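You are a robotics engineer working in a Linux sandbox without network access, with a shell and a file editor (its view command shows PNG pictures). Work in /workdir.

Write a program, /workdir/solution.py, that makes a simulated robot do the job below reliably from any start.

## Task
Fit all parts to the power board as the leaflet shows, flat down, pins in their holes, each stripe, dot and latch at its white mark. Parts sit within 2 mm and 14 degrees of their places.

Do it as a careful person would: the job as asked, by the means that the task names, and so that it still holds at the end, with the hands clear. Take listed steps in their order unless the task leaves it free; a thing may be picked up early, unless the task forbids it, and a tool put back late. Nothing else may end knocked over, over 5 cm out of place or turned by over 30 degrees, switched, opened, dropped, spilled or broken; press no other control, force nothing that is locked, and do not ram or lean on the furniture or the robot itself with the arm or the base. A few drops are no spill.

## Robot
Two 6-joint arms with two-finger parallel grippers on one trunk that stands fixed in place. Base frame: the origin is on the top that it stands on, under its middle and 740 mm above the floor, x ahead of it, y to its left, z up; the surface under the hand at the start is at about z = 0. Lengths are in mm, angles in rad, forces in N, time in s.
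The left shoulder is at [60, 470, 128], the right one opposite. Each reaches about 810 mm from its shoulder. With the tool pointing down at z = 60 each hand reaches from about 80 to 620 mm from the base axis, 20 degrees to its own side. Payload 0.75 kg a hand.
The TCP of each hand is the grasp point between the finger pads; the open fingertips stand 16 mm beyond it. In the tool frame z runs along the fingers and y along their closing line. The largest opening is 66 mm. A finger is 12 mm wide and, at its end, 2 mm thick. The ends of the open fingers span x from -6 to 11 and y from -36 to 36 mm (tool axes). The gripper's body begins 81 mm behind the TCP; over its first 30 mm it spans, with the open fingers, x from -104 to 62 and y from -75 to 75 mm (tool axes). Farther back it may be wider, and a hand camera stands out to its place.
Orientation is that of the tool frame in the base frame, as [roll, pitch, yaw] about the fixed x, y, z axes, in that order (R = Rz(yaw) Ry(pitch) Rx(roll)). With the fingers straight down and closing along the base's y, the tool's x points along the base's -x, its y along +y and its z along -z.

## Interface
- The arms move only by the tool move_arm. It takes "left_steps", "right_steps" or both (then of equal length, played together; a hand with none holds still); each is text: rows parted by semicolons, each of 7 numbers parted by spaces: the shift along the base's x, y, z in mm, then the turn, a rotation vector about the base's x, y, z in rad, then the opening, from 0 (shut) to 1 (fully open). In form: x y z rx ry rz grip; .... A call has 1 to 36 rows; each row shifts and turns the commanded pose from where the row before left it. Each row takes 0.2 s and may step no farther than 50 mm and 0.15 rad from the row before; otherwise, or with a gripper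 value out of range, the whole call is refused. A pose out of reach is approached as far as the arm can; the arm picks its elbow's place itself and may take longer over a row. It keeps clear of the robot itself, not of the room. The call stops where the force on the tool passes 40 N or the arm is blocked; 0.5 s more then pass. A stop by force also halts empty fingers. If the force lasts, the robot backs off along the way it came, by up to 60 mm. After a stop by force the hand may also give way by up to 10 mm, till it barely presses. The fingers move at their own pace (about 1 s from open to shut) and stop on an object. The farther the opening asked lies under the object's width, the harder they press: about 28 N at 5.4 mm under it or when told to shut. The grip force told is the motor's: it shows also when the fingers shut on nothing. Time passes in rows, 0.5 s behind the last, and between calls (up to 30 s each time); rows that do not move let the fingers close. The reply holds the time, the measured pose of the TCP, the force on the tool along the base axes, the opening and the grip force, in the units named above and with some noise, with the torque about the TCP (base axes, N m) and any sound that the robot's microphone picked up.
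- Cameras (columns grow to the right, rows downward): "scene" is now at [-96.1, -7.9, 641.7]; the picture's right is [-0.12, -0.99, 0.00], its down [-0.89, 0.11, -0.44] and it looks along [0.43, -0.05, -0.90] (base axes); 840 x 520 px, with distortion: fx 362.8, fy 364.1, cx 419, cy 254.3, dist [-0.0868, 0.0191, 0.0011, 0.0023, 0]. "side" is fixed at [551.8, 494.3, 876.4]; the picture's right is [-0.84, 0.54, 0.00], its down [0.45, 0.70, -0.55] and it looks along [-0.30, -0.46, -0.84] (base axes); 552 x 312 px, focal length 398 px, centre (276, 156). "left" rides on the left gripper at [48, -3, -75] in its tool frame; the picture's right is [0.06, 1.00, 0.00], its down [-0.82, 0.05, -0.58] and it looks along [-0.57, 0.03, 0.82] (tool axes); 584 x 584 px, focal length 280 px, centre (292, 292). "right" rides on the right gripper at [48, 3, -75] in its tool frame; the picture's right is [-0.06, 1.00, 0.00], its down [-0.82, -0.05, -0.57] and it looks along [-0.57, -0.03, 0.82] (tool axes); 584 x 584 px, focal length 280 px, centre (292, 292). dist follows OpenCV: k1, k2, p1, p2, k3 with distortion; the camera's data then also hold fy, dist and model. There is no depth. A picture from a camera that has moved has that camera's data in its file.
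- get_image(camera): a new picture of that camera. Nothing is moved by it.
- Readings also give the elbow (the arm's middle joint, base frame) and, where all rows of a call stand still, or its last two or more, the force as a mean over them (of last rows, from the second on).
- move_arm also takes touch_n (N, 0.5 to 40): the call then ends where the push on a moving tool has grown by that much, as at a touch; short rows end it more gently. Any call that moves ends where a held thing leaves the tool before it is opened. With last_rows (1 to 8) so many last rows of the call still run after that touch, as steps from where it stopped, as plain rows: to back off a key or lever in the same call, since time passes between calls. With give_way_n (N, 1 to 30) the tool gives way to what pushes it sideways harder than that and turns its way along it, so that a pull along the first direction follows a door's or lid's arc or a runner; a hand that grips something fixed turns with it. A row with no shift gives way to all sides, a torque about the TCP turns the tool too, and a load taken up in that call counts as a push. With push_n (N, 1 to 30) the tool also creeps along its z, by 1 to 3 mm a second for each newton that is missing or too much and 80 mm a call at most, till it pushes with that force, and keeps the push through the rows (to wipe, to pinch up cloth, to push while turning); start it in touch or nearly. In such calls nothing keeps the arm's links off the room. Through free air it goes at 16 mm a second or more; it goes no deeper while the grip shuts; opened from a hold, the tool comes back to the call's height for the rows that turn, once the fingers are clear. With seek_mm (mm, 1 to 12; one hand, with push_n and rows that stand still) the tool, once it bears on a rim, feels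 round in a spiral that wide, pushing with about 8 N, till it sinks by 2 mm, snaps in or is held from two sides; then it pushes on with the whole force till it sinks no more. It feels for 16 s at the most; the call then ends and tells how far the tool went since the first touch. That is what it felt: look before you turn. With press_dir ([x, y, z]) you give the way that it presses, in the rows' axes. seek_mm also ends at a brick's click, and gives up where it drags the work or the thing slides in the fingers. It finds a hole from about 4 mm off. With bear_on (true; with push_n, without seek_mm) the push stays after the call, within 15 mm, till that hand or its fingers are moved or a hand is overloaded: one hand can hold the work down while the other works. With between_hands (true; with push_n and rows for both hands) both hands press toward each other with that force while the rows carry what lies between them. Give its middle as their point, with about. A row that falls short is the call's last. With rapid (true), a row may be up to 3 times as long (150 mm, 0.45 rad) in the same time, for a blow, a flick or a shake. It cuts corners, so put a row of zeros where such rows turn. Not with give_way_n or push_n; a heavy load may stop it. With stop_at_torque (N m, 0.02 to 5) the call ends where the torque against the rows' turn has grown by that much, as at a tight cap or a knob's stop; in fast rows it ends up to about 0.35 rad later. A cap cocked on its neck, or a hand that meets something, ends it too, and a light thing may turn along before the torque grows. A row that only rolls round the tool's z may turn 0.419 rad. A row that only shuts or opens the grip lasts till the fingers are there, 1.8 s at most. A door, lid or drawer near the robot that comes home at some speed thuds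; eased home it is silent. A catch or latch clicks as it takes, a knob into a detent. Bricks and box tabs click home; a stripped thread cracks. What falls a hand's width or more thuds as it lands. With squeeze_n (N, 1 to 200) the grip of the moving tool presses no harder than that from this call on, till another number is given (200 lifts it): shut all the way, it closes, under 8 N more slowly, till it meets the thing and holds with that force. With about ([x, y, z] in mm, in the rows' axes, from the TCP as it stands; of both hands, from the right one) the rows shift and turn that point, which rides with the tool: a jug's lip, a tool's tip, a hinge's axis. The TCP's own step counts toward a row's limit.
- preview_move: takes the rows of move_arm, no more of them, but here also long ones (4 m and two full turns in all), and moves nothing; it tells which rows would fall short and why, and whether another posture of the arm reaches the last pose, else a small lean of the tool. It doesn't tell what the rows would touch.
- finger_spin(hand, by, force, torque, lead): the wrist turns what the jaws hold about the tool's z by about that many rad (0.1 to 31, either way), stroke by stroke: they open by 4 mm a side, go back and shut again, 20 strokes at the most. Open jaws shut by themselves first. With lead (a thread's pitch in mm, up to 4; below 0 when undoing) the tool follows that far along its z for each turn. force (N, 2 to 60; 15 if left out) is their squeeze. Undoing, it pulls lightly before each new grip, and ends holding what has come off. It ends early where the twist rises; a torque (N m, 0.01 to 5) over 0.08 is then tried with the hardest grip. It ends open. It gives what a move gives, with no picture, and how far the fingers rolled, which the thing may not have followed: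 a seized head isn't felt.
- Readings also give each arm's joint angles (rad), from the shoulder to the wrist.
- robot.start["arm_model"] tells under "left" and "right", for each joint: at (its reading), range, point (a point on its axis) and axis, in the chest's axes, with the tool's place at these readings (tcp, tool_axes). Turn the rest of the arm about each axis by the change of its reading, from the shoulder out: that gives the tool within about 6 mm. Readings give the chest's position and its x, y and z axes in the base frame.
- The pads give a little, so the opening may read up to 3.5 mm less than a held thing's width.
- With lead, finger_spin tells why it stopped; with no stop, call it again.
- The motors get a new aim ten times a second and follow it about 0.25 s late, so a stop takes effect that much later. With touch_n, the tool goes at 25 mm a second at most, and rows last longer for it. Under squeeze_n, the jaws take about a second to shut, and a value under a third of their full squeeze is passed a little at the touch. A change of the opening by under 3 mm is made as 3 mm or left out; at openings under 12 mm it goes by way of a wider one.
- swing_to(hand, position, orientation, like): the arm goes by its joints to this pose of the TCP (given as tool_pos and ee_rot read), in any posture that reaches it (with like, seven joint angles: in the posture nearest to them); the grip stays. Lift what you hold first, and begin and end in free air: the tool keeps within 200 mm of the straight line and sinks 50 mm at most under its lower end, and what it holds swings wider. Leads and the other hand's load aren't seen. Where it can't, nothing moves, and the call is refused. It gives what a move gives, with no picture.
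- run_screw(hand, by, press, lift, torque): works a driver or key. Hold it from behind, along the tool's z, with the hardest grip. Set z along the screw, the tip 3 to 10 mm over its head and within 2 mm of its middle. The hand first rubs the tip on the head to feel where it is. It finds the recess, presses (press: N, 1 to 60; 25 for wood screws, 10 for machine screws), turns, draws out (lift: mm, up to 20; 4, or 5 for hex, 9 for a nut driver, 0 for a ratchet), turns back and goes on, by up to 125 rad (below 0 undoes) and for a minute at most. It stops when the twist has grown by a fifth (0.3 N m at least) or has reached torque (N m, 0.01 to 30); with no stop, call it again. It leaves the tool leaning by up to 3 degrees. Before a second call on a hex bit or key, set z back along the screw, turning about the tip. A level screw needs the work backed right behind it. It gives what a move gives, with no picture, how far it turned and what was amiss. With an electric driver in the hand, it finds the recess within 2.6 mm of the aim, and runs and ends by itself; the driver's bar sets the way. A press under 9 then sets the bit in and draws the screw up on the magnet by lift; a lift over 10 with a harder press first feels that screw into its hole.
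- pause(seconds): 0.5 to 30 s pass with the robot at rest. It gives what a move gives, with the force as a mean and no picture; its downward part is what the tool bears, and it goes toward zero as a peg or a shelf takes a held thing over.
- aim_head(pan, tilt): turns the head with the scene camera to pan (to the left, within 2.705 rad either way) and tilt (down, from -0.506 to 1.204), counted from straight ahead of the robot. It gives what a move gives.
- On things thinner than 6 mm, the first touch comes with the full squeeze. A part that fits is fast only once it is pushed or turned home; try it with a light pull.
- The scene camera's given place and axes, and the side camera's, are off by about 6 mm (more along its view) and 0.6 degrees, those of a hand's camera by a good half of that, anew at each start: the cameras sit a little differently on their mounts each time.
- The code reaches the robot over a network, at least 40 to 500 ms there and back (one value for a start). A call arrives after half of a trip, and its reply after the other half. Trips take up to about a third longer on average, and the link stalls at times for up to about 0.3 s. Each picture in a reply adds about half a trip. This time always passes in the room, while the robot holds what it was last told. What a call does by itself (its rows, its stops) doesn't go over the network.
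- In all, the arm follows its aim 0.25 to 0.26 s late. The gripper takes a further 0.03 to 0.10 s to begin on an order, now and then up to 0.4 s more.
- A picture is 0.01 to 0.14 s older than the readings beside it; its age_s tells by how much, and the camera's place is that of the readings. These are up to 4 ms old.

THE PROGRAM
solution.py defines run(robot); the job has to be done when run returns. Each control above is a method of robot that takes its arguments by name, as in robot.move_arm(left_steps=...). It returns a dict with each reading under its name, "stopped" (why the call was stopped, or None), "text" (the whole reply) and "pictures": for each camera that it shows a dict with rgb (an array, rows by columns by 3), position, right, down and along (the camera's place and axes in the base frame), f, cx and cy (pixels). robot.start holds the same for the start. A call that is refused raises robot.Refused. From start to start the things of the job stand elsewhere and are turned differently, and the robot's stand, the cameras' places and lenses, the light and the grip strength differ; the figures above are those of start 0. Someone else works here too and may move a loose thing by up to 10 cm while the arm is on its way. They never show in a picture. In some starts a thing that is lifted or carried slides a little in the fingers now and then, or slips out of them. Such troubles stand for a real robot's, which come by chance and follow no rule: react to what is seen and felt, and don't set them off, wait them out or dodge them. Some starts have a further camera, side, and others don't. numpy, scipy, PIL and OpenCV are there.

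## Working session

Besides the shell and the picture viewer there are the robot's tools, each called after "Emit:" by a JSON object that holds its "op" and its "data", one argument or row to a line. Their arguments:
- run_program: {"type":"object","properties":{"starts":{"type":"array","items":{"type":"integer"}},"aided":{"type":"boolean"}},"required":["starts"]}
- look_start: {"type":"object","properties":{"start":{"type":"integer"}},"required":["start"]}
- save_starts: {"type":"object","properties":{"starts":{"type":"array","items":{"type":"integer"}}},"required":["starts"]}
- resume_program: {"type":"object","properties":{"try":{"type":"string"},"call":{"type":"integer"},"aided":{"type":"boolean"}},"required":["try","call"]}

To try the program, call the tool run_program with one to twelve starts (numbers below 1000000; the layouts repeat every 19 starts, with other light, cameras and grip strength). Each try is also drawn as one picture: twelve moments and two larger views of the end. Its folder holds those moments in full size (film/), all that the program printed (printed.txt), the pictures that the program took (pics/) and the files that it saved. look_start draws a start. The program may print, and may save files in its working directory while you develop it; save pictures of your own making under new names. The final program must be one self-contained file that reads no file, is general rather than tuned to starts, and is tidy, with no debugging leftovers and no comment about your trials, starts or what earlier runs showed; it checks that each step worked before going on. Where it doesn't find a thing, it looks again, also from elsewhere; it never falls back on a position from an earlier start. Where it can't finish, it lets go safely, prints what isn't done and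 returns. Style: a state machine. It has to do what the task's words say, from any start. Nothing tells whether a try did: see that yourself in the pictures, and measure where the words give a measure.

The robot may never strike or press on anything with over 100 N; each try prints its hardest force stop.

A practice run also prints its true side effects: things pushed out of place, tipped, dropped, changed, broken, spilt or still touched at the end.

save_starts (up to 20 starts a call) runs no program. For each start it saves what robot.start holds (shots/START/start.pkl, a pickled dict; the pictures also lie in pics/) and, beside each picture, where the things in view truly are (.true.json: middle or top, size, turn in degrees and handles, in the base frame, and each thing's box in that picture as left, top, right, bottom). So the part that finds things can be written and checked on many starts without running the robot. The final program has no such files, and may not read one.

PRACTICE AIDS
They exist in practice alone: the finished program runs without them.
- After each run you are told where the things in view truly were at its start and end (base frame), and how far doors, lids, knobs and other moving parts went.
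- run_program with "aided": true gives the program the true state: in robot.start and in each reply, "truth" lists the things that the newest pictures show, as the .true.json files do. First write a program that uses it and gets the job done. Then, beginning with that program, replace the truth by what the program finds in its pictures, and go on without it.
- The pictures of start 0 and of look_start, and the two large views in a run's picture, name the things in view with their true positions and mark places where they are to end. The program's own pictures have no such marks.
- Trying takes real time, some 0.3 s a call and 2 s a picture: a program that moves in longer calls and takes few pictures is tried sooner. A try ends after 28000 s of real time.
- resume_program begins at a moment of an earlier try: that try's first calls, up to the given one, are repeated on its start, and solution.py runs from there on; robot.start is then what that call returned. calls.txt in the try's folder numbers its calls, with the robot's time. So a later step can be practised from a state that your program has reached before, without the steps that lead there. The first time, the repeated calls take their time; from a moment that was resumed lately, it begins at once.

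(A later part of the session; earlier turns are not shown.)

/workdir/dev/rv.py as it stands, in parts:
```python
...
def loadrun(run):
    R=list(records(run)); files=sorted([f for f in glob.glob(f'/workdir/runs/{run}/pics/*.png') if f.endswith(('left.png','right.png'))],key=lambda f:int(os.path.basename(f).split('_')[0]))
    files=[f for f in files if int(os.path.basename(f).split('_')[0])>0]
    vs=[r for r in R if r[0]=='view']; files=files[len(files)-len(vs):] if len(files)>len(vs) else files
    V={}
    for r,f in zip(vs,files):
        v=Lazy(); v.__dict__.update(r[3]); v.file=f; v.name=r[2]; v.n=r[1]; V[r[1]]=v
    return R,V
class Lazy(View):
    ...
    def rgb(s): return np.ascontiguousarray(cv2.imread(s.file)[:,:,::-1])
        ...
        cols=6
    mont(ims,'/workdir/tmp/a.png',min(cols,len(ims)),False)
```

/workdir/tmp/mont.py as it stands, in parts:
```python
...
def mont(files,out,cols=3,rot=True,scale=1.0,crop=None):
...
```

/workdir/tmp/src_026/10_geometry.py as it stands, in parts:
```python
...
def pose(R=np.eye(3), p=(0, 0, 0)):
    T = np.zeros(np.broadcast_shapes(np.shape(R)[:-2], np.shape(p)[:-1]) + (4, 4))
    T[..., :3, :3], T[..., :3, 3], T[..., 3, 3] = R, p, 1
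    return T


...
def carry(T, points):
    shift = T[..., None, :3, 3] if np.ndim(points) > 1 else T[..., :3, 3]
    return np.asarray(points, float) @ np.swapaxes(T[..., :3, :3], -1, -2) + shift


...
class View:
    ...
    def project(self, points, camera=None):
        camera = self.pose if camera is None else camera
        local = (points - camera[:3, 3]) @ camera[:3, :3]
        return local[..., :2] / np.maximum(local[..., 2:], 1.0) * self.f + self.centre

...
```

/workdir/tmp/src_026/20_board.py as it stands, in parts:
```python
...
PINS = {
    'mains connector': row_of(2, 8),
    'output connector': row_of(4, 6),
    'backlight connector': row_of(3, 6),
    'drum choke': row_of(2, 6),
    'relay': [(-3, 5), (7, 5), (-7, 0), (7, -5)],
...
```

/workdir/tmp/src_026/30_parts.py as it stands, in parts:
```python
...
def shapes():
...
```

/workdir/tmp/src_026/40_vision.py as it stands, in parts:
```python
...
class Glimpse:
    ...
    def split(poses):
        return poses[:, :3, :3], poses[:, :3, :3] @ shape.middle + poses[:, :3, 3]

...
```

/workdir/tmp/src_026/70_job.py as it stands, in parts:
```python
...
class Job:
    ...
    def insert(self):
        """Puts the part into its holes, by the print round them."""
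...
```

```bash
cd /workdir/dev; export PYTHONPATH=.:$PYTHONPATH; cat > pv.py <<'E'
"""pv.py START:n,n ..  zoom on the fits recorded at these calls, with the model's pin tips as dots."""
from rv import *
ims=[]; S0=int(os.environ.get('S',170))
for a in sys.argv[1:]:
    s,ns=a.split(':'); run='%s_start%s'%(os.environ.get('RUN','026'),s); R,V=loadrun(run)
    for n in map(int,ns.split(',')):
        r=[r for r in R if r[0]=='fit' and r[1]<=n][-1]; kind,T,k=r[3]; sh=shapes()[kind]
        for v in [V[m] for m in sorted(V) if m<=r[1]][-k:]:
            mid=carry(T,sh.middle*.6); c=v.project(mid); half=(sh.radius+2)*v.f/((mid-v.pose[:3,3])@v.pose[:3,2]); S=S0/(2*half)
            M=np.array([[-S,0,S0/2+S*c[0]],[0,-S,S0/2+S*c[1]]]); im=cv2.warpAffine(v.rgb[:,:,::-1],M,(S0,S0),flags=cv2.INTER_CUBIC); im=(255*(im/255.)**.65).astype(np.uint8)
            for p in v.project(carry(T,np.insert(np.array(PINS[kind],float),2,-4.8,axis=1)))@M[:,:2].T+M[:,2]: cv2.circle(im,tuple(p.astype(int)),2,(255,255,0),-1)
            if sh.sleeve: cv2.circle(im,tuple((v.project(carry(T,(-.85*sh.high[0],0,sh.high[2])))@M[:,:2].T+M[:,2]).astype(int)),2,(0,0,255),-1)
            cv2.putText(im,f'{s}:{v.n} {r[2][:5]}',(2,11),0,.4,(0,255,255)); ims.append(im)
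mont(ims,'/workdir/tmp/a.png',min(len(ims),int(os.environ.get('C',9))),False)
E
grep -E "examined bulk|== stand C1" ../runs/026_start5[28]/out.txt | cut -c17-110; python3 pv.py 52:1614,1626,1632,1635,1715,1734,1781 58:392,404,410,435,446,455,590,605,621,632,640 60:354,367,375,445,556,567,575,752,764,770
```

```text
t52/out.txt:1586 examined bulk capacitor q 3.3 tilt 109 [517.1 209.8  17.3] moved [-1.1  2.  -
t52/out.txt:1614 examined bulk capacitor q 2.9 tilt 90 [311.4 153.9  25.7] moved [ 0.5  1.3 -0
t52/out.txt:1627 == stand C1 t=2934 cpu=163 real=6124
t52/out.txt:1696 == stand C1 t=3015 cpu=166 real=6371
t52/out.txt:1824 examined bulk capacitor q 3.1 tilt 90 [308.8 158.5  26. ] moved [-4.  -0.6  0
t52/out.txt:1838 == stand C1 t=3208 cpu=175 real=6819
t52/out.txt:1907 == stand C1 t=3283 cpu=177 real=7076
t52/out.txt:2027 examined bulk capacitor q 3.1 tilt 90 [314.6 159.5  25.9] moved [-0.9  5.3 -0
t52/out.txt:2039 == stand C1 t=3452 cpu=186 real=7458
t52/out.txt:2058 examined bulk capacitor q 3.0 tilt 1 [450.4 141.1  31.5] moved [-0.1 -0.5  0.
t58/out.txt:1636 examined bulk capacitor q 3.6 tilt 90 [361.  313.1  12.8] moved [-0.2 -0.3  0
t58/out.txt:1665 examined bulk capacitor q 3.1 tilt 90 [315.4 155.7  26.5] moved [ 0.2 -0.6  0
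t58/out.txt:1677 == stand C1 t=2668 cpu=156 real=5232
t58/out.txt:1746 == stand C1 t=2748 cpu=158 real=5459
t58/out.txt:1862 examined bulk capacitor q 3.4 tilt 90 [ 327.7 -286.4   26.3] moved [ 0.1 -2.2
t58/out.txt:1875 == stand C1 t=2921 cpu=167 real=5881
t58/out.txt:1894 examined bulk capacitor q 2.8 tilt 1 [ 445.1 -216.5   31.5] moved [ 1.   0.2 
```

View /workdir/tmp/a.png

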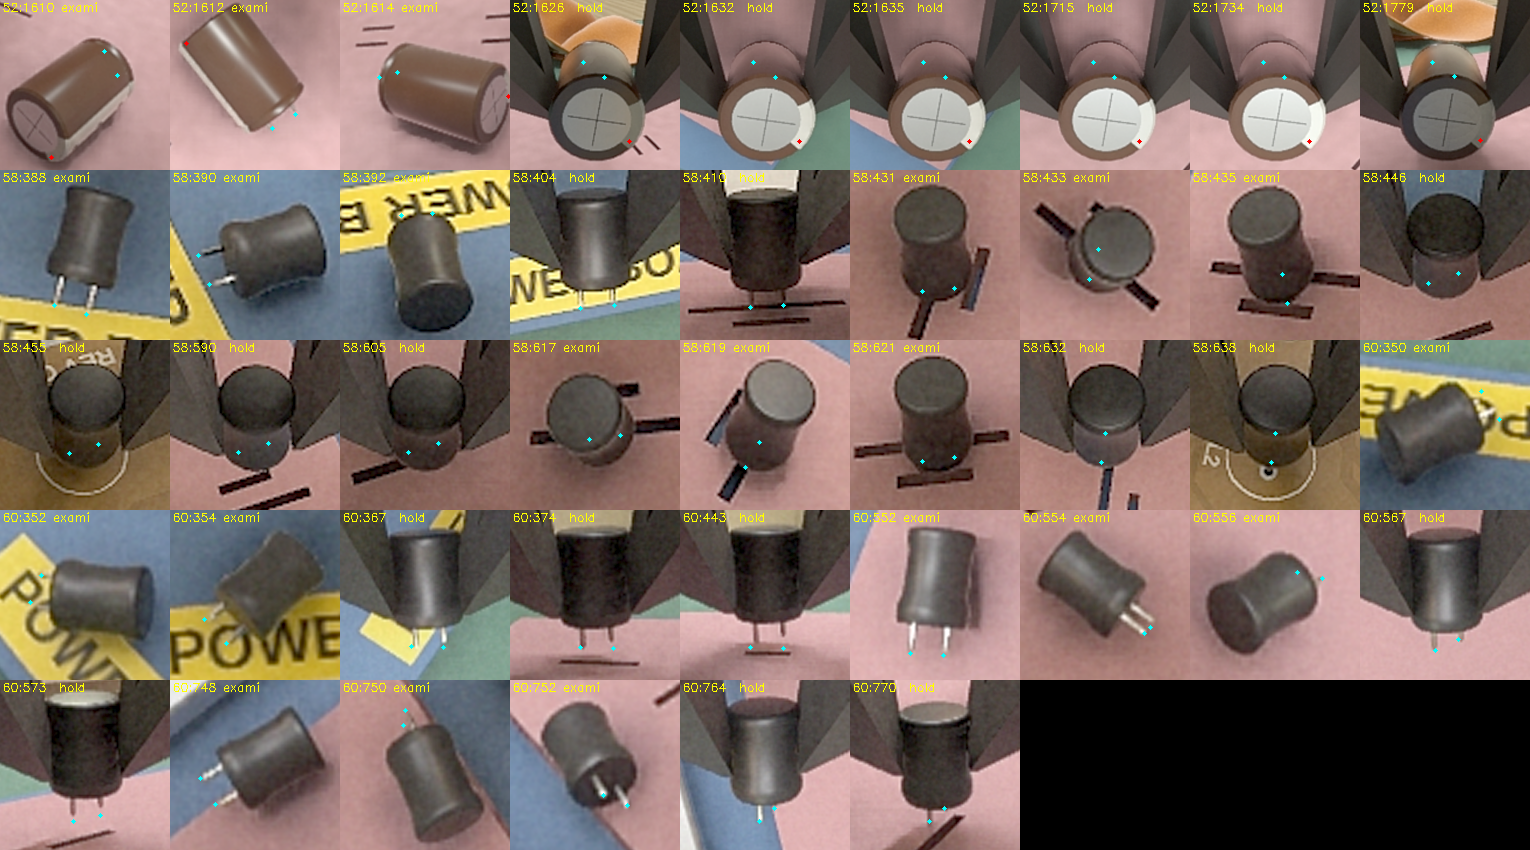

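```bash
cd /workdir; wc -l src/*.py
```

```text
    18 src/00_head.py
   190 src/10_geometry.py
   219 src/20_board.py
   250 src/30_parts.py
    53 src/35_colours.py
   331 src/40_vision.py
   146 src/45_room.py
   294 src/50_arm.py
   167 src/55_survey.py
   256 src/60_plan.py
   597 src/70_job.py
  2521 total
```

```bash
cd /workdir; cat src/70_job.py
```

```text
# ---------------------------------------------------------------- the job

# Doubts of a part's pose (mm, rad): one that rests, in the base's axes, and one that is held, in the tool's.
RESTING = (1.5, 1.5, 0.2, 0.01, 0.01, 0.05)
SEATED = (0.8, 0.8, 0.15, 0.005, 0.005, 0.02)
GRIPPED = (0.4, 1.0, 0.4, 0.02, 0.04, 0.02)
SLIPPED = (3.0, 1.0, 3.0, 0.05, 0.3, 0.05)
SUNK = 1.8  # a part that is no higher than this over its place has its pins in
SLIPS = [(0, 0, 0), (0, 0, -0.2), (0, 0, 0.2), (-3, 0, 0), (3, 0, 0), (0, 3, 0), (0, 6, 0)]  # tool x, z; turn about y
TRIALS = [(0, 0, 0), (0, 0, 0), (1, 0, 0), (-1, 0, 0), (0, 1, 1), (0, -1, -1)]  # off the aim: along, across, twist
SURVEY_SPOTS = [(120, 60), (130, 230), (120, 360), (-20, 370), (-160, 330), (-200, 200), (-190, 60)]


class Job:
    """The state machine. Each state is a method that does one step, checks it and gives the next state."""
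    PATIENCE = 10  # setbacks over one place

    def __init__(self, robot):
        self.robot, self.rng, self.print = robot, np.random.default_rng(0), Print()
        self.arms = [Arm(robot, name) for name in SIDES]
        self.room = self.arm = self.place = self.part = self.step = self.views = None
        self.hold = self.origin = None  # of a part that is held: its pose in the tool frame, and where it was taken
        self.glimpse = None  # how it looked when its pose in the fingers was last fixed
        self.misses = 0  # how often its pins did not drop in with this grip
        self.dropped = False  # whether it has left the fingers unasked
        self.shaken = False  # whether things may have moved since the last survey
        self.setbacks = collections.Counter()
        self.shunned = collections.defaultdict(list)  # for each kind, where a close look did not find it
        self.reviews = 0

    def run(self):
        state = self.prepare
        while state:
            note(state=state, job=self) #D
            try:
                state = state()
            except (Setback, self.robot.Refused) as setback:
                note('SETBACK', state.__name__, setback) #D
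                self.setbacks[self.place] += 1
                state = self.recover if self.setbacks[self.place] < 2 * self.PATIENCE else self.finish

    # ------------------------------------------------------------ looking

    def use(self, arm):
        """Makes this arm the one at work, and parks the other."""
        if self.arm not in (None, arm):
            self.arm.travel(self.room.blocks(), Arm.PARK)
        self.arm = arm

    def look_at(self, target, ranges, cost):
        """A view of the target from a posture that is free, easy and cheap by this cost of joints and eye."""
        arm, blocks = self.arm, self.room.blocks()
        wary = blocks + [slab(pose(), (2000, 2000), 35)]
        arm.grip = FULL_OPENING
        for count, stretch in ((700, 1.0), (4000, 1.2), (8000, 1.6)):
            q, eyes = arm.viewpoints(target, (ranges[0], stretch * ranges[1]), count)
            costs = arm.strain(q) + cost(np.nan_to_num(q), unit(eyes - target))
            for _ in range(5):
                k, _ = cheapest(costs, lambda some: np.where(arm.clearance(wary, q[some]) < AMPLE, np.inf, 0))
                if k is None:
                    break
                path = arm.route(blocks, q[k])
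                if path is not None:
                    arm.move(path)
                    return arm.look()
                costs[k] = np.inf
        raise Setback('no view')

    def look_down_at(self, target):
        return self.look_at(target, (250, 280), lambda q, up: 0.15 * abs(q - self.arm.q).max(1) + 8 * (1 - up[:, 2]))

    def look_round(self, part, count, views=()):
        """Close views of the part, each from another side and past the other parts."""
        views, target = list(views), part.middle

        def cost(q, up):
            alike = sum((up @ unit(view.pose[:3, 3] - target)).clip(0) ** 6 for view in views)
            return (0.2 * abs(q - self.arm.q).max(1) + 2.5 * alike + 8 * (0.75 - up[:, 2]).clip(0)
                    + 2 * self.room.hidden(part, up))

        while len(views) < count:
            views.append(self.look_at(target, (130, 160), cost))
        return views

    def sweep(self, arm):
        """Views from above of this arm's half of the work area."""
        self.use(arm)
        return [self.look_down_at(carry(self.room.station, (x, y * arm.side, 10))) for x, y in SURVEY_SPOTS]

    def seek_board(self, view):
        """The camera's pose over the board, which may be well off its guess, or None."""
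        board, told = self.room.board, view.pose
        _, found, scale = self.print.search(view, board, 60, np.radians(np.arange(-9, 10, 3)), (0.88, 0.94, 1, 1.06, 1.13))
        found[:3, 3] = told[:3, 3] + (found[:3, 3] - told[:3, 3]) / scale
        view.pose = board @ inv(found) @ told
        points, _ = self.print.register(view, board, (20, 0.1))
        camera, view.pose = inv(board) @ view.pose, told
        return camera if len(points) > 25 else None

    def track_board(self, view, near, reaches):
        """Corrects the board's pose by its print round this point; tells whether the print was seen."""
        for reach in reaches:
            board, count = self.print.track(view, self.room.board, near, reach)
            note(' board', count, gap(board @ inv(self.room.board) @ pose(p=near), pose(p=near))[[0, 1, 5]] * [1, 1, 57]) #D
            if count >= 3 + reach // 4:
                self.room.shift_board(board)
                return True
        return False

    def loose(self, kind):
        return [part for part in self.room.parts if part.shape.kind == kind and not part.place]

    def open_places(self):
        return [place for place in PLACES if all(part.place != place for part in self.room.parts)]

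    def discover(self, chart, kind, count, *barred):
        known = [part.block for part in self.room.parts] + self.room.fixtures() + self.shunned[kind] + list(barred)
        found = chart.find(shapes()[kind], count, known, self.rng)
        note('found', kind, [(p.shape.kind[:7], round(p.quality, 1), p.middle.round()) for p in found]) #D
        self.room.parts += found

    # ------------------------------------------------------------ states: getting to know the place

    def prepare(self):
        """Parks the arms, and finds the board and the station with the head's camera."""
        for arm in self.arms:
            arm.swing(Arm.PARK)
        self.arm = None
        for pan, tilt in ((0, 1.1), (0.3, 1.0), (-0.3, 1.0), (0, 0.85)):
            self.robot.aim_head(pan=pan, tilt=tilt)
            view = View(self.robot.get_image(camera='scene')['pictures']['scene'])
            score, board, _ = self.print.search(view, pose(p=(310, 0, BOARD_Z)), 180, np.radians(np.arange(0, 360, 4)))
            if score > 0.6:
                view.gain = balance([view], board)
                station, share = find_station([view], 2.0, np.radians(np.arange(-20, 21)))
                if share > 0.6:
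                    self.room = Room(station, board)
                    return self.calibrate
        raise Setback('the board is not to be seen')

    def calibrate(self):
        """Learns where the hands truly are from their views of the board, and surveys the parts."""
        sightings, views = [], {}
        for arm in self.arms:
            self.use(arm)
            mine = []

            def cost(q, up):
                apart = lengths((q[:, None] - [view.q for view in mine + [arm]]) * [2, 1, 1, 1, 1, 0.6]).min(1)
                return 0.5 * abs(q - arm.q).max(1) - apart.clip(0, 1.2) * bool(mine) + 3 * (0.75 - up[:, 2]).clip(0)

            for _ in range(14):
                target = carry(self.room.board, self.rng.uniform(-1, 1, 3) * (50, 30, 0))
                view = self.look_at(target, (230, 270) if len(mine) < 2 else (170, 240), cost)
                camera = self.seek_board(view)
                if camera is not None:
                    mine.append(view)
                    sightings.append((arm, view.q, camera))
                    self.room.board, misses = calibrate(self.arms, sightings, self.room.board)
                    if (misses[-len(mine):] < 3 + 2 * self.setbacks[None]).sum() >= 8:
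                        break
            else:
                raise Setback('the arm could not be measured')
            note('calibrated', arm.name, misses.round(1)) #D
            arm.gain = balance(mine, self.room.board)
            views[arm] = mine + self.sweep(arm)
        for arm, view in ((arm, view) for arm in views for view in views[arm]):
            view.tool, view.gain = arm.tool_at(view.q), arm.gain
            view.pose = view.tool @ arm.mount
        self.views = sum(views.values(), [])
        self.print.learn(self.views, self.room.board)
        self.room.bench = self.room.station = self.station_in(self.views)
        return self.survey

    def station_in(self, views):
        return find_station(views, 1.0, yaw_of(self.room.station) + np.radians(np.arange(-6, 6.1, 0.25)))[0]

    def survey(self):
        """Finds the foams' slits in the views, and the parts that are not yet known."""
        views, self.views, self.shaken = self.views, None, False
        self.room.slits = [slit for side in SLITS for slit in find_slits(views, self.room.station, side)]
        chart = Chart(self.room, views)
        barred = [] if self.place else [Block(self.room.board, (*BOARD_HALF + 14, 60)), slab(pose(), (50, 900), 100, (-25, 0))]
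        for kind in KINDS:
            lacking = sum(place.kind == kind for place in self.open_places()) - len(self.loose(kind))
            if lacking > 0:
                self.discover(chart, kind, lacking, *barred)
        return self.choose

    def resurvey(self):
        """Looks over the whole work area again, for the mat, the board and the parts may have moved."""
        self.shaken = False
        self.views = [view for arm in sorted(self.arms, key=lambda arm: arm is not self.arm) for view in self.sweep(arm)]
        before = self.room.station #D
        self.room.shift_station(self.station_in(self.views))
        note('station moved', gap(self.room.station, before)[[0, 1, 5]] * [1, 1, 57]) #D
        middle = self.room.board[:3, 3]
        view = self.look_down_at(middle)
        self.views.append(view)
        if not self.track_board(view, middle, [12]):
            before = self.room.board
            self.room.shift_board(self.print.search(view, before, 120, np.radians(np.arange(-45, 46, 3)))[1])
            if not self.track_board(view, middle, [12]):
                self.room.shift_board(before)
        self.track_board(view, middle, [3])
        return self.survey

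    # ------------------------------------------------------------ states: one part

    def choose(self):
        """Takes the next place of the leaflet, and the nearest part for it."""
        places = [place for place in self.open_places() if self.setbacks[place] < self.PATIENCE]
        if not places:
            return self.review
        self.place = places[0]
        if self.shaken:
            return self.resurvey
        kind, seat = self.place.kind, (self.room.board @ self.place.pose)[:3, 3]
        doubtful = [part for part in self.room.parts if not part.named and {kind, part.shape.kind} <= set(ALIKE)]

        def dislike(part):
            off_board = self.room.floor_at(part.middle) < BOARD_Z
            return norm(part.middle - seat) - 300 * part.named + 150 * part.troubles * off_board

        self.part = min(self.loose(kind) or doubtful, key=dislike, default=None)
        return self.examine if self.part else self.search

    def shun(self):
        """Keeps in mind that the part is not to be had at this spot."""
        self.shunned[self.part.shape.kind].append(Block(pose(p=self.part.middle), (8, 8, 40)))
        return self.search

    def search(self):
        """Looks for a part that is not where it was: round that spot first, then everywhere."""
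        kind = self.place.kind
        if self.part:
            spot = self.part.middle
            self.room.parts.remove(self.part)
            self.part, before = None, len(self.loose(kind))
            views = [self.look_down_at(spot * (1, 1, 0) + shift) for shift in 60 * rz(np.arange(3) * 2.1)[:, :, 0]]
            self.discover(Chart(self.room, views), kind, 1)
            if len(self.loose(kind)) > before:
                return self.choose
        else:
            self.shunned[kind].clear()
        self.setbacks[self.place] += 1
        self.room.parts = [part for part in self.room.parts
                           if part.named or part.quality > 1.6 + 0.4 * self.setbacks[self.place]]
        return self.resurvey

    def examine(self):
        """Finds from close by how the part lies."""
        part, shape = self.part, self.part.shape
        step = plan(self.room, self.arms, part, self.place, self.rng)
        self.use(step.arm if step.cost < np.inf else self.arms[int(part.middle[1] < 0)])
        views = self.look_round(part, 3)
        if norm(part.pose[:3, 3] - (self.room.board @ self.place.pose)[:3, 3]) < 10 and self.seated(part, self.place, views):
            part.place, part.named = self.place, True
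            return self.choose
        floor = self.room.floor_round(part.middle)
        seen = identify(views, shape, part.middle, 12, floor, self.rng, [part.pose], rivals=not part.named)
        note('examined', seen.shape.kind, 'q %.1f tilt %.0f' % (seen.quality, np.degrees(np.arccos(seen.pose[2, 2]))), #D
             seen.middle, 'moved', seen.middle - part.middle, '%.0f' % np.degrees(turned_by(shape, seen.pose, part.pose)), fit=(seen.shape.kind, seen.pose, 3)) #D
        agrees = norm(seen.middle - part.middle) < 2 and turned_by(shape, seen.pose, part.pose, spin=False) < 0.1
        if seen.quality < max(0.7, seen.shape.poor - agrees):
            self.setbacks[self.place] += 1
            return self.shun
        upright, part.spun = seen.pose[2, 2] > 0.8, True
        if seen.shape.blank and upright:
            slit = min(self.room.slits, key=lambda slit: slit.distance(seen.pose[:3, 3]))
            part.spun = slit.distance(seen.pose[:3, 3]) < 1.5
            seen.pose = pose(turn_onto(EZ, seen.pose[:3, 2]) @ slit.pose[:3, :3], seen.pose[:3, 3])
        part.shape, part.pose, part.quality, part.named, part.read = seen.shape, seen.pose, seen.quality, True, upright
        return self.grasp if part.shape.kind == self.place.kind else self.choose

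    def grasp(self):
        """Takes the part, keeping it in sight on the way down."""
        part, shape = self.part, self.part.shape
        step = plan(self.room, self.arms, part, self.place, self.rng)
        if step.cost == np.inf:
            raise Setback('no way to grip it')
        self.use(step.arm)
        arm, floor = self.arm, self.room.floor_round(part.middle)
        planned = moved(part.pose @ step.grip, -part.middle)
        note('plan', arm.name, 'cost %.1f' % step.cost, 'final' if step.final else 'rest %.0f' % step.end[2, 2], 'open %.1f' % step.opening, #D
< truncated lines 288-307 >
...ake_sure()
        arm.line(goal(16))
        make_sure()
        arm.lower(goal(0))
        miss = gap(arm.tool, goal(0))
        note(' arrived', miss[:3] @ arm.tool[:3, :3], miss[3:] * 57, 'dz %.1f' % miss[2], arm.reply[arm.name + '_wrist_force']) #D
        sight()
        if miss[2] > 3.5:
            self.room.failures.append(goal(0))
            raise Setback('the fingers did not get down')
        hold = inv(arm.tool) @ part.pose
        arm.set_grip(0)
        self.hold, self.origin = squared(shape, hold), part.pose
        self.step, self.glimpse, self.misses = None, None, 0
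        note(' shut %.1f of %.1f' % (arm.opening, width_in(shape, inv(self.hold))), arm.reply[arm.name + '_grip_force']) #D
        if not self.holding():
            self.room.failures.append(goal(0))
            raise Setback('the fingers shut on nothing')
        return self.draw_out

    def draw_out(self):
        """Raises the part a little. Where the foam clings to it, a pull too light to lift the mat works it free."""
        arm, start, clings = self.arm, self.arm.tool[2, 3], False
        arm.line(moved(arm.tool, 7 * EZ))
        for _ in range(120):
            clings = clings or arm.force[2] < -9.5
            if clings:
                self.shaken = True
                arm.rest(15)
            note(' draw %.1f' % (arm.tool[2, 3] - start), arm.force, arm.opening) #D
            if not self.holding():
                raise Setback('it slipped out')
            if arm.tool[2, 3] - start > (8 if clings else 4.5) and arm.force[2] > -7.5:
                arm.feel()
                return self.lift
            step = (0.4 * (12 * EZ + arm.force)).clip((-1, -1, -5), (1, 1, 5)) if clings else 3 * EZ
            arm.play([np.r_[step, 0, 0, 0]])
        arm.set_grip(arm.opening + PICK_ROOM)
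        self.hold = None
        raise Setback('it is stuck')

    def lift(self):
        """Lifts the part, and sees how it sits in the fingers."""
        self.arm.line(moved(self.arm.tool, (self.origin[2, 3] + HOVER - self.part.pose[2, 3]) * EZ))
        self.see_hold(self.arm.look())
        return self.carry

    def holding(self):
        """Whether the part is still between the fingers; if so, the room is told where it is."""
        if self.hold is not None and self.arm.opening < 5:
            self.hold, self.dropped = None, True
        if self.hold is None:
            self.arm.load = np.zeros((0, 3))
        else:
            self.arm.load, self.part.pose = carry(self.hold, self.part.shape.hull), self.arm.tool @ self.hold
        return self.hold is not None

    def see_hold(self, view):
        """Corrects by a view how the part sits in the fingers; gives how it seems to sit now."""
        if not self.holding():
            raise Setback('it slipped out')
        shape, tool, guess = self.part.shape, self.arm.tool, self.part.pose
        fit = follow([view], shape, guess, GRIPPED, tool[:3, :3], held=True)
        note(' hold q %.1f' % fit.quality, np.kron(np.eye(2), tool[:3, :3].T) @ gap(fit.pose @ pose(p=shape.middle), guess @ pose(p=shape.middle)) * [1, 1, 1, 57, 57, 57], 'open %.1f' % self.arm.opening, fit=(shape.kind, fit.pose, 1)) #D
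        if self.glimpse and self.glimpse.matches(view):
            return inv(tool) @ fit.pose
        guesses = [tool @ small((x, 0, z, 0, angle, 0)) @ self.hold for x, z, angle in SLIPS]
        other = max((follow([view], shape, T, SLIPPED, tool[:3, :3], held=True) for T in guesses),
                    key=lambda fit: fit.score)
        slipped = other.quality > max(fit.quality + (0.5 if self.glimpse else 0.3), min(shape.poor - 0.4, 1.3))
        note('  slip? q %.1f' % other.quality, np.kron(np.eye(2), tool[:3, :3].T) @ gap(other.pose @ pose(p=shape.middle), guess @ pose(p=shape.middle)) * [1, 1, 1, 57, 57, 57], 'TAKEN' * int(slipped)) #D
        fit = other if slipped else fit
        if not self.glimpse or lengths(carry(fit.pose, shape.hull) - carry(guess, shape.hull)).mean() > 1.2:
            self.hold = inv(tool) @ fit.pose
            self.holding()
        self.glimpse = Glimpse(view, carry(fit.pose, shape.hull))
        return inv(tool) @ fit.pose

    def carry(self):
        """Decides where the held part goes, and brings it over there."""
        arm, part = self.arm, self.part
        if self.misses >= 2:
            part.read, part.spun = False, part.spun and self.step.final
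        self.step = Planner(self.room, self.arms, part, self.place, arm).first_step()
        note('carry', 'cost %.1f' % self.step.cost, 'final' if self.step.final else 'rest %.0f' % self.step.end[2, 2], self.step.end[:3, 3]) #D
        if self.step.cost == np.inf:
            self.room.failures.append(self.origin @ inv(self.hold))
            self.step.end = self.origin
        self.hover(self.step.end)
        if self.step.cost == np.inf:
            return self.set_down
        if self.step.final:
            return self.insert
        return self.stand if self.step.end[2, 2] > 0.9 and not part.shape.stands else self.set_down

    def hover(self, end):
        self.arm.travel(self.room.blocks(self.part), self.arm.joints_for(moved(end @ inv(self.hold), HOVER * EZ)))

    def let_go(self, room):
        """Takes the push off the part, opens the fingers by this much and draws them clear."""
        arm, rise = self.arm, min((self.arm.force[2] - 3) / 2.2, 5)
        if rise > 0.5:
            arm.play([np.r_[0, 0, rise, 0, 0, 0]])
        if not self.holding():
            raise Setback('it slipped out')
        before = arm.tool
        arm.set_grip(width_in(self.part.shape, inv(self.hold)) + room)
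        self.hold = None
        self.holding()
        arm.feel()
        note(' opened %.1f' % rise, gap(arm.tool, before)[:3], arm.force, arm.edge) #D
        for height in (12, HOVER):
            arm.line(moved(before, height * way_out(before)))
            note(' lifted', gap(arm.tool, moved(before, height * way_out(before))) * [1, 1, 1, 57, 57, 57]) #D

    def way_to(self, end, view):
        """The tool's pose at which the held part would be at end, and the part's way there."""
        hold = self.see_hold(view)
        note(' miss', gap(self.arm.tool @ hold, end) * [1, 1, 1, 57, 57, 57], self.arm.reply[self.arm.name + '_wrist_force']) #D
        return end @ inv(hold), gap(end, self.arm.tool @ hold)[:3]

    def set_down(self):
        """Rests the part on a floor, so that it can be taken another way."""
        arm, end = self.arm, self.step.end
        arm.line(moved(self.way_to(end, arm.look())[0], 14 * EZ))
        drop = gap(self.way_to(end, arm.look())[0], arm.tool)[2] - 0.7
        arm.lower(moved(arm.tool, drop * EZ))
        note(' down', gap(arm.tool @ self.hold, end) * [1, 1, 1, 57, 57, 57], arm.reply[arm.name + '_wrist_force']) #D
        self.let_go(PICK_ROOM)
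        self.setbacks[self.place] += 0.5
        return self.choose

    def touch_down(self, way):
        """Presses lightly till the part's pins bear or are in; gives the way that is then left."""
        for _ in range(3):
            self.arm.press(2)
            left = way()
            if -left[2] < PIN_LENGTH + 0.6:
                break
        return left

    def feed(self, aim):
        """Sets the part's pins on their holes, slides them over these till they drop in, and pushes it home.

        Later trials begin a little off the aim."""
        arm, shape = self.arm, self.part.shape
        for along, across, twist in TRIALS:
            turn = pose(rz(0.6 * twist * shape.round / norm(PINS[shape.kind][0])))
            arm.line(moved(aim(turn)[0], 17 * EZ))
            sight = unit(self.part.middle - carry(arm.tool, arm.mount[:3, 3]))
            aside = 1.5 * rz(math.atan2(sight[1], sight[0])) @ (along, across, 0)
            for height in (8, 2):
                arm.nudge(aim(turn)[1] + height * EZ + aside)
            way, lag = self.touch_down(lambda: aim(turn)[1]), np.zeros(3)
            if -way[2] > SUNK:
                deeper = sight * np.clip(0.7 * (way[2] + PIN_LENGTH - 0.3) / sight[2], -2.5, 2.5) * (-way[2] > 3)
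                self.hold = inv(arm.tool) @ moved(arm.tool @ self.hold, deeper)
                shift, start = way - deeper + 2.2 * unit((way - deeper) * (1, 1, 0)), arm.tool
                arm.press(1.5, shift)
                way, lag = aim(turn)[1], shift - gap(arm.tool, start)[:3]
            if -way[2] < SUNK:
                note('in after', along, across, lag) #D
                return arm.play([np.r_[-0.15 * lag[:2], 0, 0, 0, 0]] * 4, push_n=7, press_dir=[0, 0, -1])
            note('trial failed') #D
            arm.feel()
            arm.line(moved(arm.tool, 30 * EZ))
        self.shaken |= not self.step.final
        raise Setback('the pins did not drop in')

    def stand(self):
        """Stands the part in a slit of the foam, so that it can be taken from above."""
        self.feed(lambda turn: self.way_to(self.step.end @ turn, self.arm.look()))
        self.let_go(PICK_ROOM)
        self.setbacks[self.place] += 0.5
        return self.choose

    def insert(self):
        """Puts the part into its holes, by the print round them."""
        on_board, looks = inv(self.room.board) @ self.step.end, itertools.count()

        def aim(turn):
            view, first = self.arm.look(), not next(looks)
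            if not self.track_board(view, carry(self.room.board, on_board[:3, 3]), (3, 12)[:1 + first]) and first:
                self.shaken = True
                raise Setback('the print is not to be seen')
            return self.way_to(self.room.board @ on_board @ turn, view)

        self.feed(aim)
        self.let_go(BOARD_ROOM)
        return self.check

    def seated(self, part, place, views):
        """Whether the views show the part flat down at this place, the right way round."""
        shape, seat = part.shape, self.room.board @ place.pose
        if shape.two_way and seat[:3, 0] @ part.pose[:3, 0] < 0:
            seat = seat @ pose(rz(np.pi))
        others = [carry(other.pose, other.shape.hull) for other in self.room.parts if other.place and other is not part]
        views = [view.without(others, carry(seat, shape.hull)) for view in views]
        best = locate(views, shape, carry(seat, shape.middle), 3, BOARD_Z, self.rng, [seat])
        tight = follow(views, shape, seat, SEATED, floor=BOARD_Z)
        reversed_ = best.pose[2, 2] > 0.9 and not shape.blank and turned_by(shape, best.pose, seat) > 0.6
        fit = tight if tight.quality > best.quality - 0.25 and not reversed_ else best
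        miss = gap(fit.pose @ pose(p=shape.middle), seat @ pose(p=shape.middle))
        note('CHECK', place.label, 'q %.1f tight %.1f' % (best.quality, tight.quality), miss * [1, 1, 1, 57, 57, 57], gap(best.pose @ pose(p=shape.middle), seat @ pose(p=shape.middle)) * [1, 1, 1, 57, 57, 57], fit=(shape.kind, fit.pose, len(views))) #D
        if fit.quality < shape.poor - 0.7:
            return False
        part.pose = fit.pose
        return not reversed_ and max(norm(miss[:2]), miss[2]) < 1.8 and turned_by(shape, fit.pose, seat, False) < 0.22

    def check(self):
        """Makes sure that the part sits as it should."""
        if not self.seated(self.part, self.place, self.look_round(self.part, 2, [self.arm.look()])):
            raise Setback('it does not sit right')
        self.part.place = self.place
        return self.choose

    # ------------------------------------------------------------ states: setbacks and the end

    def recover(self):
        """Gets the hand clear, and takes the work up again."""
        if self.room is None or not self.room.parts and self.place is None:
            return self.prepare
        arm = self.arm
        if arm.reply['stopped']:
            self.shaken = True
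            self.room.failures.append(arm.tool)
        arm.rest(0.5)
        arm.feel()
        if arm.clearance(self.room.blocks(*[self.part] * self.holding()), arm.q) < AMPLE:
            arm.line(moved(arm.tool, HOVER * way_out(arm.tool)))
        if self.part:
            self.part.troubles += 1
        if self.holding():
            if self.step:
                self.misses += 1
                self.room.failures.append(self.step.end @ inv(self.hold))
            self.see_hold(arm.look())
            return self.carry
        if self.part in self.room.parts and not self.part.named:
            return self.shun
        dropped, self.dropped = self.dropped, False
        return self.search if dropped else self.choose

    def review(self):
        """Looks at all fitted parts once more, and gives the places that are still open another turn."""
        self.reviews += 1
        if self.reviews > 3:
            return self.finish
        views = []
        for part in sorted((part for part in self.room.parts if part.place), key=lambda part: part.middle[1]):
            plain = [view for view in views if norm(view.pose[:3, 3] - part.middle) < 190
                     and self.room.hidden(part, unit(view.pose[:3, 3] - part.middle)[None])[0] < 0.2]
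            mine = self.look_round(part, 2, views_of(plain, part.middle, part.shape.radius, 3))
            views += [view for view in mine if view not in views]
            if not self.seated(part, part.place, mine):
                part.place = None
        for place in self.open_places():
            self.setbacks[place] = min(self.setbacks[place], self.PATIENCE / 2)
        return self.choose if self.open_places() else self.finish

    def finish(self):
        """Puts back what is still held, parks the arm and tells what isn't done."""
        if self.arm and self.holding():
            with contextlib.suppress(Setback, self.robot.Refused):
                self.hover(self.origin)
            with contextlib.suppress(Setback, self.robot.Refused):
                self.arm.play([np.r_[-8 * EZ, 0, 0, 0]] * 36, touch_n=6)
            with contextlib.suppress(Setback, self.robot.Refused):
                self.let_go(PICK_ROOM)
        if self.arm:
            with contextlib.suppress(Setback, self.robot.Refused):
                self.arm.travel(self.room.blocks(), Arm.PARK)
        undone = [place.label for place in (self.open_places() if self.room else PLACES)]
        print('Not fitted: ' + ', '.join(undone) if undone else 'All parts are fitted.')


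def squared(shape, hold):
    """How a part that lay so between the open fingers sits once they have shut on it."""
    closing = hold[1, :3]
    if shape.round and abs(closing[2]) < 0.7:
        normal = unit(closing * (1, 1, 0))
    else:
        normal = np.sign(closing) * (abs(closing) == abs(closing).max())
    R = turn_onto(hold[:3, :3] @ normal, EY) @ hold[:3, :3]
    across = (shape.hull - shape.middle) @ R[1]
    middle = carry(hold, shape.middle) * (1, 0, 1) - EY * (across.max() + across.min()) / 2
    return pose(R, middle - R @ shape.middle)


def run(robot):
    Job(robot).run()
```

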